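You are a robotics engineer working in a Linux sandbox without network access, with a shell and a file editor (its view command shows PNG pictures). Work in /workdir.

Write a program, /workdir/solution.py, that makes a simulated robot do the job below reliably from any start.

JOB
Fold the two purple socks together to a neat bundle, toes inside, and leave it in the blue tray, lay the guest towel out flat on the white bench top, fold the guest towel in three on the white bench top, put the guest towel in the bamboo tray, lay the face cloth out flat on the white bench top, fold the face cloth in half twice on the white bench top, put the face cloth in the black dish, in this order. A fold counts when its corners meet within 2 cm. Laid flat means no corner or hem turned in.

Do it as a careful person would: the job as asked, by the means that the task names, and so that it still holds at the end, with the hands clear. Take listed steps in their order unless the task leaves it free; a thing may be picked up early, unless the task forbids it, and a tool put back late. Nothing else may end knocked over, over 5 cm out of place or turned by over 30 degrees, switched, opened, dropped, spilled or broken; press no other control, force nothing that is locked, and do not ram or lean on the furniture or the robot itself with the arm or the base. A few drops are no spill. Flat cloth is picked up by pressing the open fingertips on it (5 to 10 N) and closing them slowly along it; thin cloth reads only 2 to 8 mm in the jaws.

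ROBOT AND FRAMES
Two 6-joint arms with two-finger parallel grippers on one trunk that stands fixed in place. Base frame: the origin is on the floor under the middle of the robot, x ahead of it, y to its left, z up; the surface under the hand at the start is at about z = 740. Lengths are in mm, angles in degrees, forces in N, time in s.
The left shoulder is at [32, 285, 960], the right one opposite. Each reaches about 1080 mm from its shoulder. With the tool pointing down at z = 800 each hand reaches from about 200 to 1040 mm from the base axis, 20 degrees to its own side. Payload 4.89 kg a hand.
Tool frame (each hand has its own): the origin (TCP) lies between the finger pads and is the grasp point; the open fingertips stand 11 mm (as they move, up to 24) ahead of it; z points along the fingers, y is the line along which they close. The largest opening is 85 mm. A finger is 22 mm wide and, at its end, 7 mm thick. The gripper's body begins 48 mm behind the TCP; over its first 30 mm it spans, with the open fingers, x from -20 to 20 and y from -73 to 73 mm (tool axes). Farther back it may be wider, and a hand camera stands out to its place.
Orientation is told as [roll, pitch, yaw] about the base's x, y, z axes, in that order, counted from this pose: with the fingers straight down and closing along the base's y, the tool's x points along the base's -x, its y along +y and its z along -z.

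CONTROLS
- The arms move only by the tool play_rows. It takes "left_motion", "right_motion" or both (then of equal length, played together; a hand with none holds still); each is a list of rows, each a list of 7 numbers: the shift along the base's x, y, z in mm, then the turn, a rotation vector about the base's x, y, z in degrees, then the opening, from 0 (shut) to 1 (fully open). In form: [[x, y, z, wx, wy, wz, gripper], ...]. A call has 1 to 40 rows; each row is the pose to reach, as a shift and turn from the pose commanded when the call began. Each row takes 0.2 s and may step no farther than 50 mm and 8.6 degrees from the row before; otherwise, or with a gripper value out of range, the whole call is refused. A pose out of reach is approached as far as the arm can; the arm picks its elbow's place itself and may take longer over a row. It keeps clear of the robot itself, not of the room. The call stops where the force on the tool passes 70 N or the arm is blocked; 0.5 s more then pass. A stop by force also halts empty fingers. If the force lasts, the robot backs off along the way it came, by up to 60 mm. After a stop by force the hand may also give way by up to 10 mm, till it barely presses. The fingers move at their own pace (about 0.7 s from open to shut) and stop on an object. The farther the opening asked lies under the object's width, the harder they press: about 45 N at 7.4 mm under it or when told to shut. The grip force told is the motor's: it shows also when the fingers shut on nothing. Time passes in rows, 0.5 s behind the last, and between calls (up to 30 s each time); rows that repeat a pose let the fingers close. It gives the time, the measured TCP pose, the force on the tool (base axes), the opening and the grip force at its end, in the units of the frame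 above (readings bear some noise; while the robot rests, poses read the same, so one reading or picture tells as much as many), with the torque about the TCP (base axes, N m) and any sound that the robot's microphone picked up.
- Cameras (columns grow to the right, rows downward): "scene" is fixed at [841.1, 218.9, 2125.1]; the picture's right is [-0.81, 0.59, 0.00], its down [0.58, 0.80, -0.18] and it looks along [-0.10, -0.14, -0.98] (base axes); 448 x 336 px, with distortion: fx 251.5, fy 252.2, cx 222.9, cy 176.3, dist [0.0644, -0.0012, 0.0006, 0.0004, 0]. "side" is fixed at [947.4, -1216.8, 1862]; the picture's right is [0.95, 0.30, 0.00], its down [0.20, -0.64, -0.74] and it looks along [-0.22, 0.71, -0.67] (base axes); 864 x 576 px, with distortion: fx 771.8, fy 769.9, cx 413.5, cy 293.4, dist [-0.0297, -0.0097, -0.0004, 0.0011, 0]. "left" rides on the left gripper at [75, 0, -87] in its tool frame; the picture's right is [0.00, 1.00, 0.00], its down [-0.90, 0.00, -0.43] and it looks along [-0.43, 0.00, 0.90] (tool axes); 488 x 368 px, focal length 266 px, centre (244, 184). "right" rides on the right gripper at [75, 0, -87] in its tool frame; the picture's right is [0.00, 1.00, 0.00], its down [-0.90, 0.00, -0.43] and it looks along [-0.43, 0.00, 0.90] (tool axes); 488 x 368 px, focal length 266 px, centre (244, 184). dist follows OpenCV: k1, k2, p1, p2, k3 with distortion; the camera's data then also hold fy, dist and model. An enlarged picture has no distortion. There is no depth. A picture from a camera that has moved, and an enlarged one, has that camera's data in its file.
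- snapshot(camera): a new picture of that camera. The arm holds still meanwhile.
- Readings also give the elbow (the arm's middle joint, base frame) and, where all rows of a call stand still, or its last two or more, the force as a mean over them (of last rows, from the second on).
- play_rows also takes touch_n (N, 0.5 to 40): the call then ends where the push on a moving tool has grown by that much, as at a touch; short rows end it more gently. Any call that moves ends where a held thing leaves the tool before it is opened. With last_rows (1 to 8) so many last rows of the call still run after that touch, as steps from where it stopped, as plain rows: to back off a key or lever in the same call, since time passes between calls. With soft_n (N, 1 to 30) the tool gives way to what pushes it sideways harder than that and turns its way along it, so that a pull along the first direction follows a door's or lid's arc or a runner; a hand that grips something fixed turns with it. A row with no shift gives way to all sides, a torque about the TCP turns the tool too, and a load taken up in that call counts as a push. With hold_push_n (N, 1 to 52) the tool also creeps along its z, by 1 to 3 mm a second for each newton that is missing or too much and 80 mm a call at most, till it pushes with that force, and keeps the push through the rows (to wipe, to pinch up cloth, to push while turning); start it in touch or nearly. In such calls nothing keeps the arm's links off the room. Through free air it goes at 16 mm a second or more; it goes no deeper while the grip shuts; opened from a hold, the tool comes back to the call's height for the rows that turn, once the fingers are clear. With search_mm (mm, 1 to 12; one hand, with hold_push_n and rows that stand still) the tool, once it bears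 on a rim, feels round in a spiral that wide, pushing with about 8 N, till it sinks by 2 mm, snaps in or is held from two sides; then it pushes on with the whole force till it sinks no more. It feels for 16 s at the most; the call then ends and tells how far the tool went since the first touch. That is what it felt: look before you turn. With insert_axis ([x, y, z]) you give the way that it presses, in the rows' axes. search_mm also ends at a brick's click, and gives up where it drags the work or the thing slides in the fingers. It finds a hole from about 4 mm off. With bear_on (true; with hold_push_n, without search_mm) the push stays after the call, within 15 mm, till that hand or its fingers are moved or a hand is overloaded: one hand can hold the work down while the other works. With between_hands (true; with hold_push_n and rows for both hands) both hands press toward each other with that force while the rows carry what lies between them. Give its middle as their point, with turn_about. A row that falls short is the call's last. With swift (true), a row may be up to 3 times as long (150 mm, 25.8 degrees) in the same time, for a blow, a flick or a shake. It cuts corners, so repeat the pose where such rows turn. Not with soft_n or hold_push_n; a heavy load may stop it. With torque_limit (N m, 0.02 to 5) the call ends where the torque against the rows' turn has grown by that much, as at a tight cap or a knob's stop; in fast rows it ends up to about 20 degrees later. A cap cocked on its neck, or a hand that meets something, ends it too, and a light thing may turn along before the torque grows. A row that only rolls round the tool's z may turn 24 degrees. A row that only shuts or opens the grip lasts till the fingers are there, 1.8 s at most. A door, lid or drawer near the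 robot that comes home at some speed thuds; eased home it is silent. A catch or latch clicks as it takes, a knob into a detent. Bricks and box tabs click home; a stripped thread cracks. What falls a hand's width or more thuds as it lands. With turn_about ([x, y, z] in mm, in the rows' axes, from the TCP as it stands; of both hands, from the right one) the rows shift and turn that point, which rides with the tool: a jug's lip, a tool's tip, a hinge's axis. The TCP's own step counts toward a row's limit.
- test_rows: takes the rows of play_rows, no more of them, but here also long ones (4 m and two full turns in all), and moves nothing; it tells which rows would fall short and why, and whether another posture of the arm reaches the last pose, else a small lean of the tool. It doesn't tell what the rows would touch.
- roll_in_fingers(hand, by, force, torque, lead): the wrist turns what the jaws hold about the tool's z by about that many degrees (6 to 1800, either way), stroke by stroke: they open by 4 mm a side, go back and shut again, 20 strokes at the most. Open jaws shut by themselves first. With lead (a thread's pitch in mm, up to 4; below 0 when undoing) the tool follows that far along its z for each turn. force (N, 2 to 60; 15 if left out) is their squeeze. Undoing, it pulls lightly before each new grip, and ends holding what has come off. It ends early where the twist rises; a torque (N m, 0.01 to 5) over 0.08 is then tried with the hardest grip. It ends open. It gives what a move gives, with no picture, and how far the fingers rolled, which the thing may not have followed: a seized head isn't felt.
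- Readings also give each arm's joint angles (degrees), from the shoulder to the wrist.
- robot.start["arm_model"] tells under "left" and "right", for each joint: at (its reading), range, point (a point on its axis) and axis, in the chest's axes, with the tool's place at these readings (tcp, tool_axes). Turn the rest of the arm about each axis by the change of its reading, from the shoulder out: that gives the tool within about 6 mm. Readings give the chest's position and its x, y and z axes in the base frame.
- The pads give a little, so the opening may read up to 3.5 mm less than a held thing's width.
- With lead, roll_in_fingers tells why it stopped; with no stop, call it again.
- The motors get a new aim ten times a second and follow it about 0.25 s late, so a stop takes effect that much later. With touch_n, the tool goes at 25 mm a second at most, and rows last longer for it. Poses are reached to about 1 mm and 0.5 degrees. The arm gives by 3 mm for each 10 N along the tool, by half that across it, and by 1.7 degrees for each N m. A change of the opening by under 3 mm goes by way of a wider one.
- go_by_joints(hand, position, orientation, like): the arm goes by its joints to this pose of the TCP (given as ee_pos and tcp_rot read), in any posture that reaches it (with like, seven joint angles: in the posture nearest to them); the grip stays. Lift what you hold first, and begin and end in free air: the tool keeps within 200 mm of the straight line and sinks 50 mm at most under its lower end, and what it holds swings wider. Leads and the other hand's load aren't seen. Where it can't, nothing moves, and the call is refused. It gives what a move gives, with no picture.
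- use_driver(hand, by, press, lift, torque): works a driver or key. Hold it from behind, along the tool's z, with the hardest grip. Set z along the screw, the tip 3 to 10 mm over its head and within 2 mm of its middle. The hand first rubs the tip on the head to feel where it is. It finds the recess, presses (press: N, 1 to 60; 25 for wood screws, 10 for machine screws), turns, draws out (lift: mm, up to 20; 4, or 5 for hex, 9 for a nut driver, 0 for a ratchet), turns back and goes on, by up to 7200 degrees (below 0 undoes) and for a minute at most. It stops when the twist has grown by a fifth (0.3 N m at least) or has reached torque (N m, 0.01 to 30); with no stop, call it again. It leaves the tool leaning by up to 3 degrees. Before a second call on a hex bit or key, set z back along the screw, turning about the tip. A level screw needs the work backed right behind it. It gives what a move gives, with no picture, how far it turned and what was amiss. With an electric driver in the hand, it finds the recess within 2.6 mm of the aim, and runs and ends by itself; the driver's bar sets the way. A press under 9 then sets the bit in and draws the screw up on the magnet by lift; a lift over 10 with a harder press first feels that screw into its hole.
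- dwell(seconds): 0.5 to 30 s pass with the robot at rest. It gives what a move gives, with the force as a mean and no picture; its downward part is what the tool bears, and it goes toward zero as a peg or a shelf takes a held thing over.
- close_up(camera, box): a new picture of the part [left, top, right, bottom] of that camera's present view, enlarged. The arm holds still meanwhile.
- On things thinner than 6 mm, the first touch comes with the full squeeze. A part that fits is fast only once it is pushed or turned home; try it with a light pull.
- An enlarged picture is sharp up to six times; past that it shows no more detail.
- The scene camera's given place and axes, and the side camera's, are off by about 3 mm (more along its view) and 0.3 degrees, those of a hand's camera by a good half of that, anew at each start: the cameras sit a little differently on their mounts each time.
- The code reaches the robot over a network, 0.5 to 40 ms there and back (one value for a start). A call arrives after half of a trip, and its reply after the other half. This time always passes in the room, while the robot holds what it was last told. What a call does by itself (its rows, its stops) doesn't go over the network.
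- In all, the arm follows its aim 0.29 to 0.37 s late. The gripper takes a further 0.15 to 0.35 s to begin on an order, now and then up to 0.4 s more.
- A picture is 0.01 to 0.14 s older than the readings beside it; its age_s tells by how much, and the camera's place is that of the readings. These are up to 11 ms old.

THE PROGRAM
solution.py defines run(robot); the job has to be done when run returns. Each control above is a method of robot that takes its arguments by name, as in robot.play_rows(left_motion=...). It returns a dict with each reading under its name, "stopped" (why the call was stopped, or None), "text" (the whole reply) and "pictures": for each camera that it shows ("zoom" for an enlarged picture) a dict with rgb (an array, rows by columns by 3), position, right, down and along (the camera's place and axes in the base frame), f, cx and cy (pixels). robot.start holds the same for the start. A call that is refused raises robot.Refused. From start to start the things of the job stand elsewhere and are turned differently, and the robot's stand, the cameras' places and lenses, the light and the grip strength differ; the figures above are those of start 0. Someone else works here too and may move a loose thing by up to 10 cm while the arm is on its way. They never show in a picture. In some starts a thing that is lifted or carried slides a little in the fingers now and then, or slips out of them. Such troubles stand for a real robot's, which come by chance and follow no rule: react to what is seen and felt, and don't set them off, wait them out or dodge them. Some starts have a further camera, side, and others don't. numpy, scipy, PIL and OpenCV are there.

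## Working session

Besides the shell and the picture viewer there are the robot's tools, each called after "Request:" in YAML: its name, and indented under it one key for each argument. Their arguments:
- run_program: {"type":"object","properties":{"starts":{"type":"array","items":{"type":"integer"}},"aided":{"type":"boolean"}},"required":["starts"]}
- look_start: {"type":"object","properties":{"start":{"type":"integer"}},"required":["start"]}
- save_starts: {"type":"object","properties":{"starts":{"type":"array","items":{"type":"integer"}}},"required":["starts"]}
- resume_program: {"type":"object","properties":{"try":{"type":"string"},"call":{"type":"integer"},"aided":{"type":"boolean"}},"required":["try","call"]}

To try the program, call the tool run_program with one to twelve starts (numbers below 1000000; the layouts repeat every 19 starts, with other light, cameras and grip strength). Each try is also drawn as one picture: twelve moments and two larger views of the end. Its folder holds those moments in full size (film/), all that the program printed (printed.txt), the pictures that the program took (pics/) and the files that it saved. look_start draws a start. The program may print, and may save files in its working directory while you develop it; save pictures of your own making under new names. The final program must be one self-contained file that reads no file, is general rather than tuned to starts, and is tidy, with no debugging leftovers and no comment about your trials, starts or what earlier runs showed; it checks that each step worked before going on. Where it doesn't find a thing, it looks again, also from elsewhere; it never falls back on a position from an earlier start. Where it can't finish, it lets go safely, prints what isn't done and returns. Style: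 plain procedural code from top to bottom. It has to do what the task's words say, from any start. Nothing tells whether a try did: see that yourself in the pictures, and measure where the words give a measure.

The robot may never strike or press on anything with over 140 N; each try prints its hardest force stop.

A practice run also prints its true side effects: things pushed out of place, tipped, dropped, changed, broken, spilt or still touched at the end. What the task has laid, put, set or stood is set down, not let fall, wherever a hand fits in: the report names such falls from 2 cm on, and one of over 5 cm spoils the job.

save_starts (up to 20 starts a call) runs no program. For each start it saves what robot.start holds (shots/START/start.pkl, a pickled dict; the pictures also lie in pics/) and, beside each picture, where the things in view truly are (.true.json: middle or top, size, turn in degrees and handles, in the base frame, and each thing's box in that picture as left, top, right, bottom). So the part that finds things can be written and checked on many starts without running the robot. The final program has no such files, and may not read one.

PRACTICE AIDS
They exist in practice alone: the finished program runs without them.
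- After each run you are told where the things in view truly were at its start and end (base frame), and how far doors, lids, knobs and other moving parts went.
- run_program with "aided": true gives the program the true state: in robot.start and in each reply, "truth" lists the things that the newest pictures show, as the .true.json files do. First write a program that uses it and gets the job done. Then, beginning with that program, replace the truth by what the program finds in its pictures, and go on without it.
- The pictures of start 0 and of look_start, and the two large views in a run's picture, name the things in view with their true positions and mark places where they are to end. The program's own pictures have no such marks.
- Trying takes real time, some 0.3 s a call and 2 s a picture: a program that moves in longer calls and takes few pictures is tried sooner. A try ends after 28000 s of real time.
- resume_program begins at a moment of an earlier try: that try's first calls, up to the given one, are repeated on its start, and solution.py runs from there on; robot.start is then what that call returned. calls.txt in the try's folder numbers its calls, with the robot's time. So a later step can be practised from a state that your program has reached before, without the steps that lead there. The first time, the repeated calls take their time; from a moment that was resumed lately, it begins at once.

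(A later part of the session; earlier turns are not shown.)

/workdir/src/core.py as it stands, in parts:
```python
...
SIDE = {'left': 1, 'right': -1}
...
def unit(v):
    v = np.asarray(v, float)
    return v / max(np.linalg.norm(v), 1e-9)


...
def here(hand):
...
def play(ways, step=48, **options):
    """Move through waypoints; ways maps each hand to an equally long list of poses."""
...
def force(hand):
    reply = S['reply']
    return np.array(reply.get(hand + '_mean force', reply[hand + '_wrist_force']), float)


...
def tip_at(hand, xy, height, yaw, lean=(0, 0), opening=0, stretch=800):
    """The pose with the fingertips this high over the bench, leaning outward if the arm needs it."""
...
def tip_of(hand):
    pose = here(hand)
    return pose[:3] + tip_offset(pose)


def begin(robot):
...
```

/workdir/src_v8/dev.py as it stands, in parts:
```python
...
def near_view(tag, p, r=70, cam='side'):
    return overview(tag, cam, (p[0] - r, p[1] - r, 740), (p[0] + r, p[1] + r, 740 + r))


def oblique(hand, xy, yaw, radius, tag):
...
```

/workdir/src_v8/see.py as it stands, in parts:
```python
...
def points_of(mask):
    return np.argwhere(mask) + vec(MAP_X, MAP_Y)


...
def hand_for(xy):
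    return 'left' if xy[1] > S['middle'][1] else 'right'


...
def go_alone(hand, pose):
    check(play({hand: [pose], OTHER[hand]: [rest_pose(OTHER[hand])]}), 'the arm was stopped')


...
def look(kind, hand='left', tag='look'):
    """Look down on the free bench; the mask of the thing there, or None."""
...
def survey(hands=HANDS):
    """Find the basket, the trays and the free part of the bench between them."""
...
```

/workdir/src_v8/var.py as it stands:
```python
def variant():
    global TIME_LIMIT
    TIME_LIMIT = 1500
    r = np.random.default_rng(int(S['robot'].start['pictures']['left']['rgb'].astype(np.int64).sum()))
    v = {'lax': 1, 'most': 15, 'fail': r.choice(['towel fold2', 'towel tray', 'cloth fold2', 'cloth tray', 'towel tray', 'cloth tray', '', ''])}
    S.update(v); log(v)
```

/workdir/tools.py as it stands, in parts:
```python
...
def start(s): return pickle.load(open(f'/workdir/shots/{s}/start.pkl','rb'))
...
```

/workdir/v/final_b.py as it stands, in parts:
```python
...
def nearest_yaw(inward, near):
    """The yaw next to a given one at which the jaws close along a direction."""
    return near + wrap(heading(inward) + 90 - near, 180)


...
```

```bash
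cd /workdir && cat src/*sock*; ls *.sh *.py; nproc
```

```text
# ---------------------------------------------------------------- the socks

def find_sock(mask, other=None):
    if other:
        mask = mask * np.where(filled(placed(SOCK, other)), 0.3, 1)
    return fit_shape(mask, SOCK, np.arange(0, 360, 4), (1, -1))


def beyond(sock):
    """How far each place of the map is from a flat sock."""
    return cv2.distanceTransform((~filled(placed(SOCK, sock))).astype(np.uint8), cv2.DIST_L2, 5)


def way_of(fit, direction):
    return placed(direction, fit) - fit['middle']


def reach_of(mask, origin, direction):
    """How far a mask goes on from a point in one direction."""
    points = points_of(mask) - origin
    run = points[np.abs(points @ perp(direction)) < 16] @ direction
    return np.percentile(run, 99) if len(run) else 0


def end_grip(mask, end, direction):
    """A pinch at the toes or the cuffs, turned as far as it takes to clear the rims, and that turn."""
    centre = end - direction * 38
    for turn in (0, 15, -15, 30, -30, 45, -45, 60, -60):
        outward = toward(heading(direction) + turn)
        edge = centre + outward * reach_of(mask, centre, outward)
        grip = dict(edge_grip(edge, -outward, turn - 25 * SIDE[hand_for(end)], 2), edge=edge)
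        if has_room(hand_for(end), grip):
            return grip, abs(turn)
    return None, 180


def sock_grips(sock):
    """Pinches at the inner edge of both ends of a flat sock."""
    ends = sorted((((-150, -77), (0, 1)), ((157, -78), unit([0.3, 1]))), key=lambda end: -placed(end[0], sock)[1])
    return {hand: dict(edge_grip(placed(end, sock), way_of(sock, way), -90 * SIDE[hand]), end=end, way=way)
            for hand, (end, way) in zip(HANDS, ends)}


def effort(upper, lower):
    """How awkward it is to lift one sock and to fold the other: next to 0 if the hands stand upright and clear of the rims."""
    lifting = max(norm(grip_pose(hand, grip, 0)[4:6] - grip['inward'] * grip['tilt']) + 30 * (not has_room(hand, grip))
                  for hand, grip in sock_grips(upper).items())
    flat = beyond(lower) < 8
    cramped = sum(end_grip(flat, placed(end, lower), way_of(lower, way))[1] for end, way in ((TOE, FOOT), (CUFF, LEG)))
    return max(lifting, 2) + cramped / 8 + max(0, placed(HEEL, lower)[0] - 920) / 6 - upper['middle'][0] / 1000


def stack_socks(upper, lower):
    """Lift one sock by its ends, stand its heel on the other one's and tip it over."""
    grips = sock_grips(upper)
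    pinch(grips)
    across, back = way_of(lower, [0, 1]), way_of(upper, [0, 1])
    flipped = upper['mirror'] != lower['mirror']
    ways = {}
    for hand, grip in grips.items():
        inward = way_of(lower, grip['way'])
        yaw = grip['yaw'] + wrap(heading(-inward if flipped else inward) - heading(grip['inward']))
        depth = 158 - grip['bite']
        heel = placed(grip['end'], lower) + inward * (grip['bite'] - 2) + across * (depth + 12 * flipped)
        first = tip_of(hand)[:2]
        ways[hand] = [tip_at(hand, first + back * 0.5 * depth, 0.8 * depth, grip['yaw']),
                      tip_at(hand, first + back * 0.6 * depth, depth + 45, grip['yaw']),
                      tip_at(hand, heel + across * 10, depth + 45, yaw)]
        ways[hand] += [tip_at(hand, heel - across * depth * np.sin(angle), 8 + depth * np.cos(angle) - 14 * np.sin(2 * angle), yaw)
                       for angle in np.radians([0, 15, 35, 60, 88])]
    try:
        carry(ways, [36, 36, 36, 16, 16, 24, 24, 24])
    except Retry:
        holding = [hand for hand in HANDS if holds(hand)]
        check(len(holding) == 1, 'the sock slipped or the arms were stopped')
        return trail_sock(holding[0], lower)
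    let_go({hand: -across * 38 for hand in HANDS}, 34)


def trail_sock(hand, lower):
    """Let a sock hang from the hand and lay it along the other one, ending on the hand's own side."""
    far, near = sorted(placed([TOE, CUFF], lower), key=lambda end: SIDE[hand] * end[1])
    heel, yaw, lean = placed((-5, 65), lower), nearest_yaw(near - far, -25 * SIDE[hand]), vec(0, -15 * SIDE[hand])
    path = [(far + (heel - far) * part, height, lean) for part, height in ((0.05, 400), (0.05, 401), (0.25, 335), (1, 185))]
    path.append((near + unit(heel - near) * 25, 14, 0 * lean))
    way = [lift(hand, 400)] + [tip_at(hand, xy, height, yaw, tilt) for xy, height, tilt in path]
    carry({hand: way, OTHER[hand]: [rest_pose(OTHER[hand])] * len(way)}, [44, 24, 20, 14, 20, 20])
    let_go({hand: unit(near - heel) * 20}, 34, 20)


def take_sock(part):
    """Pinch a sock that does not lie flat at one of its ends, else at a fold; the hand that holds it."""
    points = points_of(part)
    for hand in sorted(HANDS, key=lambda hand: times_tried(points[np.argmax(SIDE[hand] * points[:, 1])], 60)):
        run = SIDE[hand] * points[:, 1]
        end, back = (points[run > run.max() - by].mean(0) for by in (8, 70))
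        grip = corner_grip(hand, {'at': end, 'inward': unit(back - end)})
        if grip:
            S['tried'].append(end)
            pinch({hand: dict(grip, height=10)})
            return hand
    return take_heap('sock', part)


def pair_socks():
    """Get one sock onto the other; their mask and how they lie."""
    for _ in range(8):
        mask = look('sock', tag='socks')
        check(mask is not None, 'the socks are not on the bench')
        first = find_sock(mask)
        second = find_sock(mask, first)
        outside = beyond(first)
        log('socks', first, second, mask.sum(), outside[mask].max(), np.sum(mask & (outside > 6)))  #D
        check(first['share'] > 0.85, 'neither sock lies flat')
        if outside[mask].max() < 70 and np.sum(mask & (outside > 6)) < 9000:
            return mask, first
        if second['share'] > 0.85 and np.mean(outside[filled(placed(SOCK, second))] > 0) > 0.85:
            log('effort', effort(first, second), effort(second, first))  #D
            stack_socks(*min((first, second), (second, first), key=lambda socks: effort(*socks)))
        else:
            trail_sock(take_sock((blobs(mask & (outside > 6), 1500) or [mask])[0]), first)
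    raise Retry('the socks do not lie on each other')


def pull_socks(mask, way):
    """Draw the socks a little along the bench by their leading end."""
    middle = points_of(mask).mean(0)
    end = middle + way * reach_of(mask, middle, way)
    hand, grip = hand_for(end), end_grip(mask, end, way)[0]
    check(grip, 'the socks lie against a rim')
    pinch({hand: grip})
    start = tip_of(hand)[:2]
    carry({hand: [tip_at(hand, start + way * by, grip['felt'] + 7, grip['yaw']) for by in (0, 45)]}, 16)
    let_go({hand: way * 38 * on_free_bench(start + way * 83, 50)}, 34)


def fold_socks_at(mask, pair, limb, length, under, most_turn):
    """Fold the feet or the legs over toward the other end, this far from the heel; the mask after that."""
    direction, landing = way_of(pair, limb), way_of(pair, [-np.sign(limb[0]), 0])
    mirror = np.outer(landing, direction) - np.outer(perp(landing), perp(direction))
    for _ in range(6):
        crease = placed(HEEL, pair) + direction * length
        flap = reach_of(mask, crease - direction * 30, direction) - 30
        check(flap > -25, 'the socks have moved')
        if flap < 45:
            return mask
        hand, before = hand_for(crease + direction * flap), points_of(mask).mean(0)
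        grip, turn = end_grip(mask, crease + direction * flap, direction)
        log('fold', hand, crease + direction * flap, flap, 'turn', turn)  #D
        try:
            if turn > most_turn:
                pull_socks(mask, landing)
            else:
                edge = crease + mirror @ (grip['edge'] - crease) - landing * 0.6 * under
                # Moving ahead as it opens, the hand keeps the stiff ends from tipping back.
                fold({hand: grip}, {hand: (edge, mirror @ -grip['inward'])}, under, release=40, ahead=18)
        except Retry:
            log('RETRY')  #D
            put_down()
        mask = look('sock', hand, tag='sfold')
        check(mask is not None, 'the socks are not on the bench')
        if turn > most_turn:
            pair['middle'] = pair['middle'] + points_of(mask).mean(0) - before
    raise Retry('the socks do not stay folded')


def bundle_socks():
    """Fold the toes onto the heels, then the legs over them; the bundle's mask and the way it runs."""
    mask, pair = pair_socks()
    mask = fold_socks_at(mask, pair, FOOT, 74, 16, 60)
    return fold_socks_at(mask, pair, LEG, 68, 28, 15), way_of(pair, [1, 0])


def check_bundle(mask):
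    log('bundle', size_of(box_of(mask)), mask.sum())  #D
    check(size_of(box_of(mask)).max() < 200 and mask.sum() < 25000, 'the bundle has come apart')


def stow_socks(mask, along):
    """Carry the bundle by its middle into the blue tray; where it slips or lands amiss, take it up again."""
    for _ in range(4):
        check_bundle(mask)
        survey(['left'])
        middle, tray = points_of(mask).mean(0), S['blue tray']
        grip = dict(top_grip(middle, perp(along), -80, 68), height=40)
        goal, yaw, lean = tray['middle'] - [0, 8], tray['turn'] - 90, (0, 22)
        try:
            go_alone('left', grip_pose('left', grip, 150))
            pinch({'left': grip}, press=4, push=6)
            carry({'left': [tip_at('left', middle, 125, grip['yaw'], grip['lean']), tip_at('left', goal, 125, yaw, lean),
                            tip_at('left', goal, 45, yaw, lean)]}, [30, 36, 20])
            touch('left', 40, 2)
            log('in tray', tip_of('left'), force('left'))  #D
            let_go({'left': np.zeros(2)}, 80)
            survey(['left'])
            mask = look_over('sock', tray['middle'], vec(130, 130), 25, 'tray')
        except Retry:
            log('RETRY')  #D
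            put_down()
            mask = look_over('sock', points_of(search('sock')).mean(0), vec(150, 150), 20)
        log('share', share_in(mask, 'blue tray') * 100)  #D
        if share_in(mask, 'blue tray') > 0.93:
            return check_bundle(mask)
    raise Retry('the socks are not in the blue tray')


def gather_socks():
    """Bring any sock that has left the free bench back onto it."""
    for _ in range(3):
        mask = search('sock')
        if not strayed(mask):
            return
        hand = take_heap('sock', mask)
        carry({hand: [lift(hand, 300)]})
        put_down()


an1.py
an2.py
an3.py
an4.py
an5.py
an6.py
an7.py
build.py
d3.py
d4.py
d5.py
d6.py
d7.py
ed.py
final.py
kin.py
lab.py
lg.sh
m1.py
m2.py
m3.py
m4.py
m5.py
m6.py
mock.py
mont.py
ov.py
rej.py
sm.sh
solution.py
t.py
t_survey.py
tools.py
tri.py
ver.py
vs.py
2
```

```bash
cd /workdir && sed -n 1,260p solution.py
```

```text
"""Bundle the socks, then lay out and fold the guest towel and the face cloth, and put each in its tray.

The hand cameras' pictures are turned into maps of the bench top, in which things are told by their colour.
Every step is checked by the fingers' opening or in a new picture, and is repeated if it has not worked.
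"""
import cv2
import numpy as np
from scipy.ndimage import gaussian_filter1d, maximum_filter1d
from scipy.spatial.transform import Rotation

HANDS = ('left', 'right')
SIDE = {'left': 1, 'right': -1}
OTHER = {'left': 'right', 'right': 'left'}
MOST_LEAN = 44
TIME_LIMIT = 3500
DOWN = np.diag([-1.0, 1.0, -1.0])
MAP_X, MAP_Y, MAP_SHAPE = 450, -650, (800, 1350)
# Hue range, least saturation and least brightness, after white balance on the bench top.
COLOURS = {'sock': (255, 325, 0.17, 0.09), 'towel': (150, 200, 0.2, 0.09), 'cloth': (37.5, 60, 0.35, 0.09),
           'blue tray': (203, 235, 0.35, 0.09), 'bamboo tray': (24, 37, 0.5, 0.3), 'basket': (12, 37, 0.22, 0.26)}
SIZES = {'towel': (280, 420), 'cloth': (270, 270)}
# Outer size (along x, along y) and height of the rim.
BOXES = {'basket': (335, 300, 65), 'blue tray': (170, 170, 32), 'bamboo tray': (210, 340, 26), 'black dish': (180, 180, 22)}
TRAYS = {'sock': 'blue tray', 'towel': 'bamboo tray', 'cloth': 'black dish'}
CONTENTS = {'basket': ('towel', 'cloth'), 'blue tray': ('sock',), 'bamboo tray': ('towel',), 'black dish': ('cloth',)}
BENCH = ((590, -620), (1200, -620), (1200, 640), (590, 640))
# A flat sock: the toe at the lower x, the heel at the higher y.
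SOCK = np.array([(-191, -65), (-184, -71), (-136, -80), (-30, -19), (22, -19), (159, -80), (193, -10), (30, 72),
                 (-5, 80), (-40, 73), (-180, -7), (-194, -56)], float)
TOE, HEEL, CUFF, FOOT, LEG = (-186, -63), (-5, 41), (176, -45), (-0.868, -0.497), (0.905, -0.425)
S = {}


class Retry(Exception):
    """A step did not work: let go, look again and repeat it."""


def check(good, trouble):
    if not good:
        raise Retry(trouble)


def time_left():
    return S['reply']['time_s'] < TIME_LIMIT


# ---------------------------------------------------------------- geometry

def vec(*a):
    return np.hstack(a).astype(float)


def unit(v):
    v = np.asarray(v, float)
    return v / max(np.linalg.norm(v), 1e-9)


def norm(v):
    return float(np.linalg.norm(v))


def heading(v):
    return float(np.degrees(np.arctan2(v[1], v[0])))


def toward(angle):
    return np.array([np.cos(np.radians(angle)), np.sin(np.radians(angle))])


def wrap(angle, period=360):
    return (angle + period / 2) % period - period / 2


def perp(v):
    return np.array([-v[1], v[0]])


# ---------------------------------------------------------------- arms
# A pose is [x, y, z, yaw, lean x, lean y, opening in mm]. The lean is the way
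# the fingers point off the vertical, in degrees.

def axes(pose):
    lean = Rotation.from_rotvec([pose[5], -pose[4], 0], degrees=True)
    return (lean * Rotation.from_euler('z', pose[3], degrees=True)).as_matrix() @ DOWN


def keep(reply):
    S['reply'] = reply
    return reply


def here(hand):
    reply = S['reply']
    turn = Rotation.from_euler('xyz', reply[hand + '_tcp_rot'], degrees=True)
    z = turn.apply([0, 0, -1])
    lean = unit(z[:2]) * np.degrees(np.arccos(np.clip(-z[2], -1, 1)))
    yaw = heading((Rotation.from_rotvec([-lean[1], lean[0], 0], degrees=True) * turn).apply([1, 0, 0]))
    joints = reply[hand + '_joint angles']
    near = SIDE[hand] * (joints[6] - joints[0])
    return vec(reply[hand + '_ee_pos'], near + wrap(yaw - near), lean, S['opening'][hand])


def arm_plane(hand, pose):
    """Heading of the arm's plane, and how far the arm is stretched, at a pose."""
    z = axes(pose)[:, 2]
    wrist = pose[:3] - 242 * z - S['shoulder'][hand]
    angle = heading(wrist) + SIDE[hand] * np.degrees(np.arcsin(134 / max(norm(wrist[:2]), 140)))
    across = vec(perp(toward(angle)), 0)
    wrist = wrist - across * (wrist @ across) - 100 * unit(np.cross(z, across))
    return angle, norm(wrist)


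def in_reach(hand, pose, stretch=795):
    """The pose, leaning outward as much as the arm needs to get there; failing that, drawn in."""
    pose = np.array(pose, float)
    outward = unit(pose[:2] - S['shoulder'][hand][:2])
    for _ in range(300):
        if arm_plane(hand, pose)[1] <= stretch:
            break
        if norm(pose[4:6]) < MOST_LEAN:
            pose[4:6] += outward
        else:
            pose[:2] -= outward
    return pose


def raised(pose, by):
    return pose + vec(0, 0, by, 0, 0, 0, 0)


def play(ways, step=48, **options):
    """Move through waypoints; ways maps each hand to an equally long list of poses."""
    base = {h: here(h) for h in ways}
    last, rows = dict(base), []
    for i in range(len(next(iter(ways.values())))):
        goal = {h: np.array(ways[h][i], float) for h in ways}
        stride = step[i] if isinstance(step, (list, tuple)) else step
        turn = 23 if options.get('swift') else 8
        count = max(int(np.ceil(max(norm(goal[h][:3] - last[h][:3]) / stride,
                                    norm(goal[h][3:6] - last[h][3:6]) / turn, 1))) for h in ways)
        for k in range(1, count + 1):
            rows.append({h: last[h] + (goal[h] - last[h]) * k / count for h in ways})
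        last = goal
    while rows:
        motion, part = {h + '_motion': [] for h in ways}, []
        for row in rows[:40]:
            turns = {h: Rotation.from_matrix(axes(row[h]) @ axes(base[h]).T).as_rotvec(degrees=True) for h in ways}
            if part and max(map(norm, turns.values())) > 150:
                break
            part.append(row)
            for h in ways:
                opening = np.clip(row[h][6] / 85, 0, 1)
                motion[h + '_motion'].append(vec(row[h][:3] - base[h][:3], turns[h], opening).tolist())
        reply = keep(S['robot'].play_rows(**motion, **options))
        base, rows = part[-1], rows[len(part):]
        for h in ways:
            S['opening'][h] = base[h][6]
        if reply['stopped']:
            return False
    return True


def force(hand):
    reply = S['reply']
    return np.array(reply.get(hand + '_mean force', reply[hand + '_wrist_force']), float)


def width(hand):
    return S['reply'][hand + '_width']


def holds(hand):
    return S['opening'][hand] == 0 and width(hand) > 1.2


def carry(ways, step=44):
    """Move, and make sure that the shut hands still hold their cloth."""
    done = play({hand: [in_reach(hand, pose, 803) for pose in way] for hand, way in ways.items()}, step)
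    check(done and all(holds(hand) for hand in HANDS if S['opening'][hand] == 0), 'the cloth slipped or the arm was stopped')


def tip_length(opening):
    return 24 - 57 * (1 - np.sqrt(1 - (opening / 114 - 0.087) ** 2))


def tip_offset(pose):
    """From the TCP to the middle between the fingertips, at the height of their lowest edge."""
    frame = axes(pose)
    offset = frame[:, 2] * tip_length(pose[6])
    offset[2] -= 9 * abs(frame[2, 0]) + (pose[6] / 2 + 5) * abs(frame[2, 1])
    return offset


def tip_pose(xy, z, yaw, lean, opening):
    pose = vec(xy, z, yaw, lean, opening)
    pose[:3] -= tip_offset(pose)
    return pose


def tip_at(hand, xy, height, yaw, lean=(0, 0), opening=0, stretch=800):
    """The pose with the fingertips this high over the bench, leaning outward if the arm needs it."""
    lean, outward = vec(lean), unit(vec(xy) - S['shoulder'][hand][:2])
    pose = tip_pose(xy, S['top'] + height, yaw, lean, opening)
    while arm_plane(hand, pose)[1] > stretch and norm(lean) < MOST_LEAN:
        lean = lean + outward
        pose = tip_pose(xy, S['top'] + height, yaw, lean, opening)
    return pose


def tip_of(hand):
    pose = here(hand)
    return pose[:3] + tip_offset(pose)


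def begin(robot):
    S['robot'] = robot
    keep(robot.start)
    S['opening'] = {h: 0.0 if robot.start[h + '_grasp_force'] > 10 else robot.start[h + '_width'] for h in HANDS}
    S['shoulder'] = {h: vec(60, 420 * SIDE[h], 960) for h in HANDS}
    S['top'] = 740.0
    S['white'], S['tried'], S['hem passes'] = {}, [], 0


# ---------------------------------------------------------------- pictures

def project(picture, points):
    d = np.asarray(points, float) - picture['position']
    depth = np.maximum(d @ picture['along'], 1e-3)
    x, y = np.clip(d @ picture['right'] / depth, -9, 9), np.clip(d @ picture['down'] / depth, -9, 9)
    return np.stack([picture['cx'] + picture['f'] * x, picture['cy'] + picture['f'] * y], -1) - 0.5


def balance(picture, hand):
    """Scale a picture's colours so that the bench top is white."""
    rgb = picture['rgb'].astype(np.float32)
    if hand not in S['white']:
        pixels = rgb.reshape(-1, 3)
        grey = pixels.min(1)
        S['white'][hand] = np.median(pixels[grey >= np.percentile(grey, 88)], 0)
    picture['image'] = rgb / S['white'][hand]
    return picture


def photo(hand, low=None, high=None):
    """A picture of the hand's camera: the whole view, or enlarged to the box between two points."""
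    if low is None:
        reply = S['robot'].snapshot(camera=hand)
        picture = reply['pictures'][hand]
    else:
        pose = here(hand)
        frame = axes(pose)
        camera = {'position': pose[:3] + frame @ [75, 0, -87], 'right': frame[:, 1], 'down': frame @ [-0.903, 0, -0.43],
                  'along': frame @ [-0.43, 0, 0.903], 'f': 266, 'cx': 244, 'cy': 184}
        uv = project(camera, [[x, y, z] for x in (low[0], high[0]) for y in (low[1], high[1]) for z in (low[2], high[2])])
        full = np.array([488, 368])
        size = full * np.clip(np.max(np.ptp(uv, axis=0) / full), 0.2, 1)
        corner = np.clip((uv.min(0) + uv.max(0) - size) / 2, 0, full - size)
        reply = S['robot'].close_up(camera=hand, box=[int(v) for v in (*corner, *(corner + size))])
        picture = reply['pictures']['zoom']
    return balance(dict(picture), hand)
```

```bash
cd /workdir && sed -n 260,300p solution.py; sed -n 375,386p solution.py; sed -n 446,724p solution.py; sed -n 1248,1291p solution.py
```

```text
    return balance(dict(picture), hand)


def top_view(picture, height=2):
    """The picture as a map of a level plane: one pixel a mm, rows along x, columns along y."""
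    plane = np.array([[0, 1, MAP_X], [1, 0, MAP_Y], [0, 0, S['top'] + height]], float)
    plane[:, 2] -= picture['position']
    lens = np.array([[picture['f'], 0, picture['cx'] - 0.5], [0, picture['f'], picture['cy'] - 0.5], [0, 0, 1]])
    warp = lens @ np.array([picture['right'], picture['down'], picture['along']]) @ plane
    view = cv2.warpPerspective(picture['image'], warp, MAP_SHAPE[::-1], flags=cv2.INTER_LINEAR | cv2.WARP_INVERSE_MAP)
    rows, columns = np.ogrid[:MAP_SHAPE[0], :MAP_SHAPE[1]]
    view[warp[2, 0] * columns + warp[2, 1] * rows + warp[2, 2] <= 0] = 0
    return view


def colour_mask(image, kind, least=None):
    hsv = cv2.cvtColor(cv2.GaussianBlur(image, (0, 0), 0.8), cv2.COLOR_RGB2HSV)
    hue, saturation, value = np.moveaxis(hsv, -1, 0)
    if kind == 'black dish':
        return (value > 0.01) & (value < 0.36) & (saturation < 0.3)
    low, high, pale, dark = COLOURS[kind]
    return (hue > low) & (hue < high) & (saturation > (least or pale)) & (value > dark)


def disc(radius):
    return cv2.getStructuringElement(cv2.MORPH_ELLIPSE, (2 * radius + 1,) * 2)


def blobs(mask, least=300):
    """The connected parts of a mask, without specks and holes, largest first."""
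    mask = cv2.morphologyEx(mask.astype(np.uint8), cv2.MORPH_CLOSE, disc(1))
    mask = cv2.morphologyEx(mask, cv2.MORPH_OPEN, disc(1))
    contours = cv2.findContours(mask, cv2.RETR_EXTERNAL, cv2.CHAIN_APPROX_NONE)[0]
    contours = sorted((c for c in contours if cv2.contourArea(c) >= least), key=cv2.contourArea, reverse=True)
    return [cv2.drawContours(np.zeros_like(mask), [c], 0, 1, -1).astype(bool) for c in contours]


def points_of(mask):
    return np.argwhere(mask) + vec(MAP_X, MAP_Y)




def stray_edges(view, mask, kind):
    """How much sharp edge shows well inside a folded cloth, apart from the towel's first hem and the face cloth's pinch mark."""
    margin, spared, spared_by = {'towel': (18, 140, 18), 'cloth': (14, 72, 30)}[kind]
    shade, box = np.log(np.maximum(view[..., 1], 0.02)), box_of(mask)
    ridge = np.abs(cv2.GaussianBlur(shade, (0, 0), 0.8) - cv2.GaussianBlur(shade, (0, 0), 2))
    inner = cv2.erode(mask.astype(np.uint8), disc(margin)) > 0
    edges = points_of(inner & (ridge > max(0.05, 7 * np.median(ridge[inner]))))
    return np.sum(np.abs((edges - box[0, 0]) @ unit(box[1, 0] - box[0, 0]) - spared) > spared_by)




def on_free_bench(xy, margin):
    return xy[0] > S['front'] + 4 and all(rim_gap(xy, name) > margin for name in BOXES)


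def hand_for(xy):
    return 'left' if xy[1] > S['middle'][1] else 'right'


# ---------------------------------------------------------------- looking

def rest_pose(hand):
    return vec(660, 330, S['top'] + 240, 0, 0, 10, 85) if hand == 'left' else vec(660, -390, S['top'] + 240, 0, 0, 0, 85)


def drawn_in(hand, pose):
    """The pose, moved toward the robot as far as the arm and the cabinet need it."""
    while pose[0] > 850 or pose[0] > 600 and arm_plane(hand, pose)[1] > 795:
        pose[0] -= 5
    return in_reach(hand, pose)


def look_pose(hand, xy, height=420):
    """A pose from which the hand's camera sees the bench round a point, most of it along x."""
    side = SIDE[hand]
    return drawn_in(hand, vec(xy[0], xy[1] + side * (0.27 * (height + 87) - 70), S['top'] + height, -90 * side, 0, 0, 85))


def survey_pose(hand, x=745, y=330):
    """A pose from which the left hand's camera sees the trays, the right one's the basket."""
    pose = vec(x, y, S['top'] + 420, 0, 0, 15, 85) if hand == 'left' else vec(x - 45, -y, S['top'] + 420, 0, 0, 0, 85)
    return in_reach(hand, pose)


def go_alone(hand, pose):
    check(play({hand: [pose], OTHER[hand]: [rest_pose(OTHER[hand])]}), 'the arm was stopped')


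def see(hand, xy, radius, height=2):
    picture = photo(hand, vec(xy - radius, S['top']), vec(xy + radius, S['top'] + 20))
    return top_view(picture, height)


def mask_of(view, kind):
    """What shows of a thing on the free bench, or None."""
    parts = [part for part in blobs(colour_mask(view, kind), 1500) if np.sum(part & free_bench()) > 1000]
    return np.any(parts, 0) if parts else None


def look(kind, hand='left'):
    """Look down on the free bench; the mask of the thing there, or None."""
    go_alone(hand, look_pose(hand, S['middle']))
    S['view'] = top_view(photo(hand))
    mask = mask_of(S['view'], kind)
    if mask is None:
        return None
    points = points_of(mask)
    return mask_of(see(hand, (points.min(0) + points.max(0)) / 2, np.ptp(points, axis=0) / 2 + 25), kind)


def look_over(kind, xy, radius, level):
    """Look from straight above a point at a thing that stands about this high; its mask."""
    height = np.clip(2.4 * max(radius), 260, 400)
    go_alone('left', drawn_in('left', vec(xy[0], np.clip(xy[1] - 44, -200, 450), S['top'] + height, -90, 0, 18, 85)))
    S['view'] = see('left', xy, radius, level)
    parts = blobs(colour_mask(S['view'], kind), 1500)
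    check(parts, 'cannot find the ' + kind)
    return parts[0]


def strayed(mask):
    """Whether a good part of a thing lies off the free bench."""
    return np.mean(free_bench()[mask]) < 0.7


def search(kind):
    """Look for a thing in the basket, on the trays and last on the free bench; its mask."""
    for hand, pose, anywhere in (('right', look_pose('right', S['basket']['middle'], 380), False), ('left', survey_pose('left'), False),
                                 ('left', look_pose('left', S['middle']), True)):
        go_alone(hand, pose)
        S['view'] = top_view(photo(hand), 25)
        for part in blobs(colour_mask(S['view'], kind) & filled(BENCH), 4000):
            if anywhere or strayed(part):
                return part
    raise Retry('cannot find the ' + kind)


def survey(hands=HANDS):
    """Find the basket, the trays and the free part of the bench between them."""
    for x, y in ((745, 330), (790, 260), (700, 390)):
        play({hand: [survey_pose(hand, x, y) if hand in hands else rest_pose(hand)] for hand in HANDS})
        missing = []
        for hand in hands:
            picture = photo(hand)
            for name, size in BOXES.items():
                if (name == 'basket') != (hand == 'right'):
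                    continue
                view = top_view(picture, size[2])
                mask = np.any([colour_mask(view, kind) for kind in (name, *CONTENTS[name])], 0) & filled(BENCH)
                fit = fit_shape(np.any(blobs(mask) + [mask], 0), rectangle(size), np.arange(-24, 25, 4))
                if fit['share'] > 0.7:
                    S[name] = fit
                else:
                    missing.append(name)
            if hand == 'right' and 'front' not in S:
                bright = np.percentile(top_view(picture, 0)[60:220, 440:700].min(2), 70, axis=1)
                S['front'] = MAP_X + 60 + float(np.argmax(gaussian_filter1d(bright, 2, order=1)))
        if not missing:
            break
    check(all(name in S for name in BOXES), 'cannot find the ' + ' or the '.join(missing))
    S['gap'] = rim_of('basket')[:, 1].max(), min(rim_of(name)[:, 1].min() for name in TRAYS.values())
    S['middle'] = vec(S['front'] + 177, np.mean(S['gap']))


# ---------------------------------------------------------------- gripping cloth

def nearest_yaw(inward, near):
    """The yaw next to a given one at which the jaws close along a direction."""
    return near + wrap(heading(inward) + 90 - near, 180)


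def edge_grip(edge, inward, near, layers=1, opening=36):
    """A pinch at an edge or corner: the inner finger holds the cloth down, the outer one dips and scoops it up."""
    return {'at': edge + inward * (opening / 2 - 2), 'inward': inward, 'yaw': nearest_yaw(inward, near), 'opening': opening,
            'bite': opening - 4, 'height': 3 * layers, 'tilt': 180 / opening * layers ** 0.5, 'lean': np.zeros(2)}


def top_grip(xy, inward, near, opening):
    """A pinch from above, into a heap or bundle. Next to the wall the hand leans, so that the arm stays off it."""
    lean = vec(0, 24 * (xy[1] > 400))
    inward = vec(1, 0) if lean.any() else inward
    return {'at': xy, 'inward': inward, 'yaw': nearest_yaw(inward, -90 if lean.any() else near), 'opening': opening,
            'height': 60, 'tilt': 0, 'lean': lean}


def grip_pose(hand, grip, height):
    """The pose for a pinch; where the arm has to lean, it keeps both fingertips level if it can."""
    outward = unit(grip['at'] - S['shoulder'][hand][:2])
    across = perp(grip['inward'])
    way = across * np.sign(across @ outward) if abs(across @ outward) > 0.4 else outward
    for angle in range(50):
        lean = way * angle + grip['inward'] * grip['tilt'] + grip['lean']
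        pose = tip_pose(grip['at'], S['top'] + height, grip['yaw'], lean, grip['opening'])
        if arm_plane(hand, raised(pose, -5))[1] < 808:
            break
    return pose


def has_room(hand, grip):
    """Whether a pinch is within reach, on the bench, and keeps the fingers and their links off every rim."""
    if not on_free_bench(grip['at'], 0) or norm(grip['at'] - S['shoulder'][hand][:2]) > 1005:
        return False
    pose, back = grip_pose(hand, grip, 0), np.arange(0, 121, 4)
    half_x, half_y = np.interp(back, (36, 60, 90, 115), (12, 20, 22, 42)), np.interp(back, (36, 47, 60), (9, 25, 32)) + pose[6] / 2
    hull = np.vstack([np.stack([x * half_x, y * half_y, tip_length(pose[6]) - back], 1) for x in (-1, 0, 1) for y in (-1, 0, 1)])
    hull = pose[:3] + hull @ axes(pose).T
    return all(np.all(rim_gap(hull[hull[:, 2] < S['top'] + size[2] + 3, :2], name) > 4) for name, size in BOXES.items())


def corner_grip(hand, corner, near=None):
    """A pinch at a corner, turned as far as it takes to clear the rims; None if there is no room for one."""
    near = -60 * SIDE[hand] if near is None else SIDE[hand] * np.clip(SIDE[hand] * near, -105, 55)
    grips = (edge_grip(corner['at'], toward(heading(corner['inward']) + turn), near) for turn in (0, 18, -18, 35, -35))
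    return next((grip for grip in grips if has_room(hand, grip)), None)


def touch(hand, depth, push=3):
    """Lower the hand till it bears on something."""
    return not play({hand: [raised(here(hand), -depth)]}, step=6, touch_n=push)


def pinch(grips, press=2.3, push=3):
    """Press the open fingertips on the cloth and close them slowly along it."""
    poses = {hand: grip_pose(hand, grip, grip['height'] + 7) for hand, grip in grips.items()}
    ways = {hand: [rest_pose(hand)] * 2 for hand in HANDS if S['opening'][hand] > 0}
    ways.update({hand: [in_reach(hand, raised(pose, 90), 803), pose] for hand, pose in poses.items()})
    check(play(ways), 'the arm was stopped')
    ways = {}
    for hand, grip in grips.items():
        check(touch(hand, grip['height'] + 15, push), 'the fingers felt nothing')
        now, tip = here(hand), tip_of(hand)
        grip['felt'] = tip[2] + 0.3 * force(hand)[2] - S['top']
        check(grip['felt'] < grip['height'] + 14, 'the hand came down on something else')
        z = tip[2] - press + 0.3 * (force(hand)[2] - 2)
        ways[hand] = []
        for k, part in enumerate((0, 0.25, 0.5, 0.75, 1, 1, 1)):
            shift = grip['opening'] * min(part, 0.88) / 2 if grip['tilt'] else 0
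            ways[hand].append(tip_pose(tip[:2] + grip['inward'] * shift, z + 0.01 * k + shift * abs(axes(now)[2, 1]),
                                       now[3], now[4:6], grip['opening'] * (1 - part)))
    play(ways)
    if any(S['reply'][hand + '_grasp_force'] < 18 for hand in grips):
        keep(S['robot'].dwell(seconds=0.6))
    if not all(holds(hand) and width(hand) < 26 for hand in grips):
        outward = {hand: -grip['inward'] * 20 * bool(grip['tilt']) for hand, grip in grips.items()}
        let_go(outward, max(grip['opening'] for grip in grips.values()))
        raise Retry('the fingers did not get the cloth')


def let_go(outward, opening=28, rise=1, ahead=0):
    """Open the hands and draw them off over the ends that they held, which lays those out."""
    ways = {}
    for hand, way in outward.items():
        now, tip = here(hand), tip_of(hand)
        opened = tip_pose(tip[:2] + unit(way) * ahead, tip[2] + max(0, 0.3 * force(hand)[2]) + 1, now[3], now[4:6], opening)
        away = in_reach(hand, opened + vec(way, rise, 0, 0, 0, 0), 808)
        ways[hand] = [opened, raised(opened, 0.1), raised(opened, 0.2), away, in_reach(hand, raised(away, 70), 803)]
    play(ways, step=[48, 48, 48, 16, 40])


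def put_down():
    """Lower whatever the hands still hold onto the free bench, let go, and lift them clear."""
    for hand in sorted(HANDS, key=holds):
        if holds(hand):
            tip, yaw = tip_of(hand), here(hand)[3]
            xy = np.clip(tip[:2], [S['front'] + 130, S['gap'][0] + 130], [860, S['gap'][1] - 130])
            height = max(tip[2] - S['top'], 100)
            way = [tip_at(hand, tip[:2], height, yaw, here(hand)[4:6]), tip_at(hand, xy, height, yaw), tip_at(hand, xy, 40, yaw)]
            play({hand: way}, 40)
            let_go({hand: np.zeros(2)}, 60)
        pose = here(hand)
        pose[2], pose[6] = max(pose[2], S['top'] + 180), 85
        play({hand: [in_reach(hand, pose), rest_pose(hand)]})


def times_tried(points, within=25):
    return sum(np.linalg.norm(points - tried, axis=-1) < within for tried in S['tried'][-4:])


def take_heap(kind, mask, hand=None):
    """Pinch a crumpled thing near its edge, clear of the rims and of the other cloth; the hand that holds it."""
    others = np.any([colour_mask(S['view'], other, 0.45) for other in SIZES if other != kind], 0)
    rims = np.any([filled(rim_of(name)) ^ filled(rim_of(name, -3)) for name in BOXES], 0)
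    depth, free, wall = (cv2.distanceTransform(part.astype(np.uint8), cv2.DIST_L2, 5) for part in (mask, ~others, ~rims))
    score = np.minimum(depth, 22) - 0.3 * np.maximum(0, depth - 26) - 0.5 * np.maximum(0, 55 - free) - 0.5 * np.maximum(0, 75 - wall)
    score -= 12 * cv2.GaussianBlur(mask.astype(np.float32), (0, 0), 40)
    points = points_of(mask)
    xy = points[np.argmax(score[mask] - 15 * times_tried(points) - 0.1 * np.maximum(0, points[:, 0] - 950))]
    S['tried'].append(xy)
    hand = hand or hand_for(xy)
    grip = top_grip(xy, perp(unit(points.mean(0) - xy + 0.01)), -20 * SIDE[hand], 36)
    go_alone(hand, grip_pose(hand, grip, 150))
    pinch({hand: grip}, 1.5, 2)
    return hand


def lift(hand, height):
    """A pose above the hand's place, drawn in from the wall and the cabinet."""
    return tip_at(hand, np.minimum(tip_of(hand)[:2], [840, 380]), height, here(hand)[3])


def fold(grips, targets, under, pull=0, release=28, back=22, ahead=0):
    """Pinch edges and lay them over; targets maps each hand to where its edge ends and the way it then points."""
    pinch(grips)
    ways = {}
    for hand, grip in grips.items():
        edge, outward = targets[hand]
        start, end = tip_of(hand)[:2], edge - outward * grip['bite']
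        turn = wrap(heading(outward) - heading(grip['inward']))
        ways[hand] = [tip_at(hand, start, grip['felt'] + 6, grip['yaw'])]
        if pull:
            start = start - grip['inward'] * pull
            ways[hand].append(tip_at(hand, start, grip['felt'] + 12, grip['yaw']))
        rise = 0.4 * norm(end - start) + grip['height']
        arc = [(0.08, 0.35 * rise + 10), (0.3, 0.85 * rise + 8), (0.5, rise + 8), (0.75, 0.8 * rise + 10),
               (0.93, 0.3 * rise + under + 8), (1, under + 5)]
        ways[hand] += [tip_at(hand, start + (end - start) * part, height, grip['yaw'] + turn * part, -outward * back * part)
                       for part, height in arc]
    carry(ways, 26)
    let_go({hand: targets[hand][1] * 38 for hand in grips}, release, ahead=ahead)


def share_in(mask, name, margin=0):
    """The share of a mask that lies within a tray's rim."""
    return float(np.mean(filled(rim_of(name, margin))[mask]))


# ---------------------------------------------------------------- the socks


# ---------------------------------------------------------------- the job

def do_socks():
    if S['trouble']:
        gather_socks()
    stow_socks(*bundle_socks())


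def do_towel():
    stow('towel', fold_in_three(lay_flat('towel')))


def do_cloth():
    stow('cloth', fold_in_four(lay_flat('cloth')))


def finish(step):
    """Repeat a step of the job till it has worked; whether it has."""
    S['trouble'] = None
    for _ in range(30):
        try:
            survey()
            step()
            return True
        except (Retry, S['robot'].Refused) as error:
            S['trouble'] = str(error)
            print('Trying again:', error)
            put_down()
        if not time_left():
            break
    return False


def run(robot):
    begin(robot)
    steps = [('the socks bundled in the blue tray', do_socks), ('the guest towel folded in the bamboo tray', do_towel),
             ('the face cloth folded in the black dish', do_cloth)]
    for done, (name, step) in enumerate(steps):
        if not finish(step):
            print('Not done:', ', '.join(name for name, _ in steps[done:]), '-', S['trouble'])
            return
    play({hand: [rest_pose(hand)] for hand in HANDS})
    print('Done.')
```

```bash
cd /workdir && cat build.py src/dev.py src/var_s.py src/var0.py; sed -n 28,62p runs/021_start520/calls.txt | cut -c1-160; echo; sed -n 1,80p keep/020_start517/calls.txt 2>/dev/null | cut -c1-60 | grep -n "close_up"; ls runs | tail -25; ls keep | tail -30
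```

```text
import sys
t=''.join(open(f'/workdir/src/{n}.py').read() for n in sys.argv[1:])
compile(t,'s','exec');open('/workdir/solution.py','w').write(t)

def log(*a):
    def f(x):
        if isinstance(x, np.ndarray): return str(np.round(x, 1).tolist())
        if isinstance(x, (float, np.floating)): return f'{x:.1f}'
        if isinstance(x, (list, tuple)): return '[' + ', '.join(map(f, x)) + ']'
        if isinstance(x, dict): return '{' + ', '.join(f'{k}: {f(v)}' for k, v in x.items()) + '}'
        return str(x)
    with open('log.txt', 'a') as o:
        o.write(f"{S['reply']['time_s']:.0f}s/{time.time() - S['t0']:.0f}: " + ' '.join(map(f, a)) + '\n')

def true(name):
    t = S.get('truth', [])
    return [x for x in t if x['name'] == name]

def keep_picture(tag, picture):
    import pickle
    S['n'] = S.get('n', 0) + 1
    name = f"k{S['n']:03d}_{tag}"
    cv2.imwrite(name + '.png', picture['rgb'][..., ::-1])
    import json
    json.dump({'cam': {k: np.asarray(v).tolist() for k, v in picture.items() if k != 'rgb'}, 'truth': S.get('truth'), 't': S['reply']['time_s'],
               'hands': {h: here(h).tolist() for h in HANDS}}, open(name + '.json', 'w'))
    return picture

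def overview(tag, cam='side', lo=(560, -260, 740), hi=(1120, 260, 800)):
    if cam not in S:
        S[cam] = S['robot'].start.get('pictures', {}).get(cam) or S['robot'].snapshot(camera=cam)['pictures'][cam]
    c = S[cam]
    uv = project(c, [[x, y, z] for x in (lo[0], hi[0]) for y in (lo[1], hi[1]) for z in (lo[2], hi[2])])
    H, W = c['rgb'].shape[:2]
    return keep_picture(tag, S['robot'].close_up(camera=cam, box=[int(v) for v in (*np.maximum(uv.min(0), 0), *np.minimum(uv.max(0), [W, H]))])['pictures']['zoom'])

def near_view(tag, p, r=70, cam='side'):
    return overview(tag, cam, (p[0] - r, p[1] - r, 740), (p[0] + r, p[1] + r, 740 + r))


def oblique(hand, xy, yaw, radius, tag):
    pose = vec(0, 0, 0, yaw, toward(yaw) * 27, 85)
    frame = axes(pose)
    pose[:3] = vec(xy, S['top'] + 8) - frame @ [-0.43, 0, 0.903] * (190 if radius < 60 else 230) - frame @ [75, 0, -87]
    go_alone(hand, in_reach(hand, raised(pose, 80)))
    play({hand: [in_reach(hand, pose)]})
    photo(hand, vec(xy - radius * 0.7, 735), vec(xy + radius * 0.9, 775), tag)
    play({hand: [in_reach(hand, raised(pose, 110))]})

def variant():
    global TIME_LIMIT
    TIME_LIMIT = 200
    S.update({'lax': 0, 'fail': None})

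def do_towel(): pass
def do_cloth(): pass

def variant():
    global TIME_LIMIT
    TIME_LIMIT = 1500
    S.update({'lax': 0, 'fail': None})
28 53.3 s dwell
29 56.9 s play_rows
30 59.2 s play_rows
31 62.9 s play_rows
32 63.0 s snapshot
33 63.0 s close_up
34 66.2 s play_rows
35 66.2 s snapshot
36 69.3 s play_rows
37 70.7 s play_rows
38 73.3 s play_rows
39 77.1 s play_rows
40 82.5 s play_rows
41 84.2 s play_rows
42 86.2 s play_rows
43 89.2 s play_rows
44 89.2 s snapshot
45 92.7 s play_rows
46 92.7 s close_up
47 95.9 s play_rows
48 95.9 s snapshot
49 96.3 s snapshot
50 99.7 s play_rows
51 99.7 s snapshot
52 102.9 s play_rows
53 102.9 s snapshot
54 104.8 s play_rows
55 106.1 s play_rows
56 109.2 s play_rows
57 112.1 s play_rows
58 117.3 s play_rows
59 123.8 s play_rows
60 123.9 s close_up
61 126.2 s play_rows
62 127.6 s play_rows

019_start425
019_start426
019_start429
019_start439
019_start440
019_start441
020_start507
020_start508
020_start509
020_start510
020_start511
020_start512
020_start513
020_start514
020_start515
020_start516
020_start517
020_start518
021_start519
021_start520
021_start521
021_start522
021_start523
021_start524
021_start525
018_start420
018_start421
018_start422
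018_start423
018_start424
018_start425
018_start426
018_start427
018_start428
018_start429
018_start430
020_start507
020_start508
020_start509
020_start510
020_start511
020_start512
020_start513
020_start514
020_start515
020_start516
020_start517
020_start518
021_start519
021_start520
021_start521
021_start522
021_start523
021_start524
021_start525
```

View /workdir/v/020_socks_s.png

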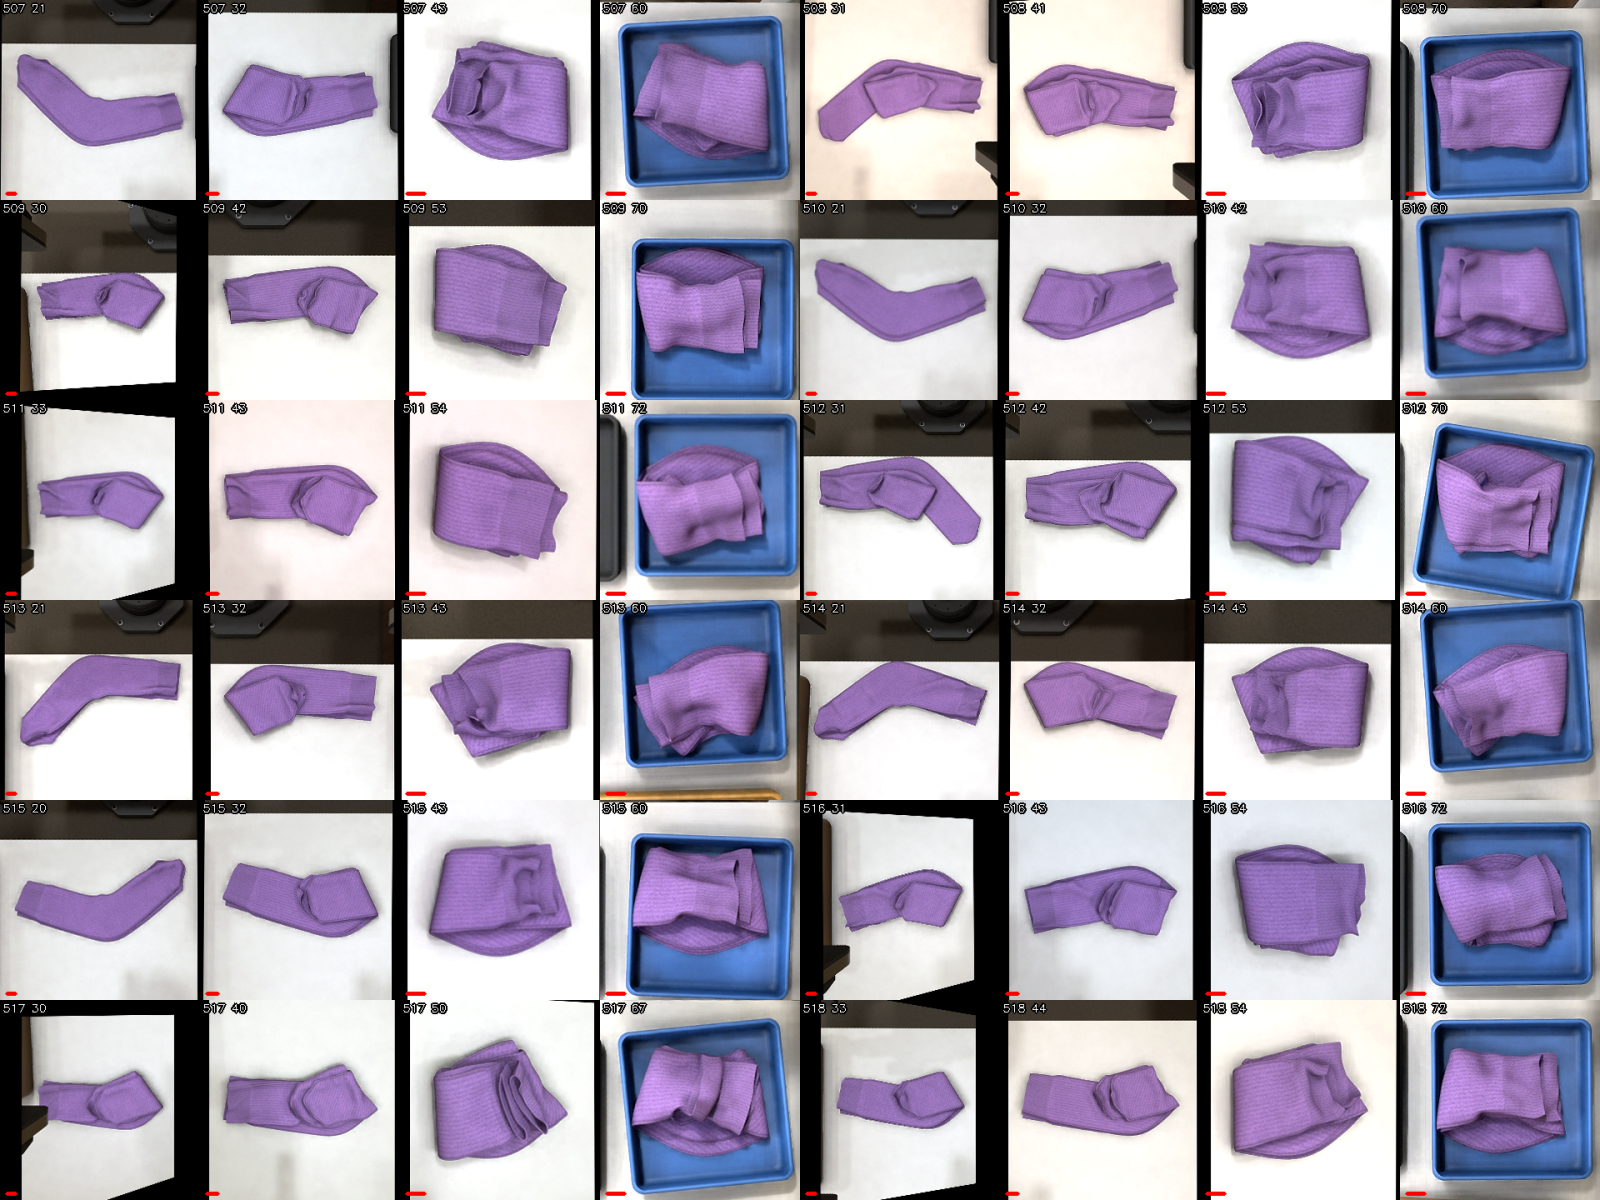

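```bash
cd /workdir && cp -r src src_b && cat src/head.py src/main.py | grep -n "#D" ; grep -n "#D" src/core.py src/see.py | cut -c1-170
cat > src/e6.py <<'E'

def stroke(mask, way, height, lean, opening=4):
    middle = points_of(mask).mean(0)
    hand = hand_for(middle - way * 200)
    yaw = nearest_yaw(way, -25 * SIDE[hand])
    poses = [tip_at(hand, middle + way * run, h, yaw, way * lean, opening) for run, h in ((-35, 110), (-35, height), (80, height), (80, 110))]
    go_alone(hand, poses[0])
    play({hand: poses[1:2] * 3}, 25); log('down', tip_of(hand), force(hand))
    play({hand: poses[2:]}, [12, 40])
    return hand

def run(robot):
    begin(robot); variant()
    way = unit([0.3, -0.95]) if here('left')[2] > here('right')[2] else unit([-0.35, 0.94])
    survey()
    mask = look('sock', tag='before')
    mid = points_of(mask).mean(0)
    near_view('side0', mid, 90) if 'side' in str(robot.start.get('text')) else None
    oblique('left', mid, 0, 90, 'obl0')
    for h in (24, 19):
        stroke(mask, way, h, 0)
        mask = look('sock', tag=f'after{h}')
        oblique('left', points_of(mask).mean(0), 0, 90, f'obl{h}')
E
python build.py head core see grip socks dev var0 e6
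```

```text
33:            log('RETRY', error)  #D
42:    variant()  #D
49:        log('STEP', name)  #D
src/core.py:1:import time  #D
src/core.py:85:    if reply.get('truth'): S['truth'] = reply['truth']  #D
src/core.py:156:            if not options.get('touch_n') or 'as much as' not in reply['stopped']: log('   STOP', reply['stopped'])  #D
src/core.py:216:    S['t0'] = time.time()  #D
src/see.py:37:    if reply.get('truth'): S['truth'] = reply['truth']  #D
src/see.py:38:    keep_picture(tag, dict(picture, white=S['white'].get(hand, np.zeros(3))))  #D
src/see.py:326:                log(name, fit)  #D
src/see.py:339:    log('front', S['front'], 'gap', S['gap'])  #D
```

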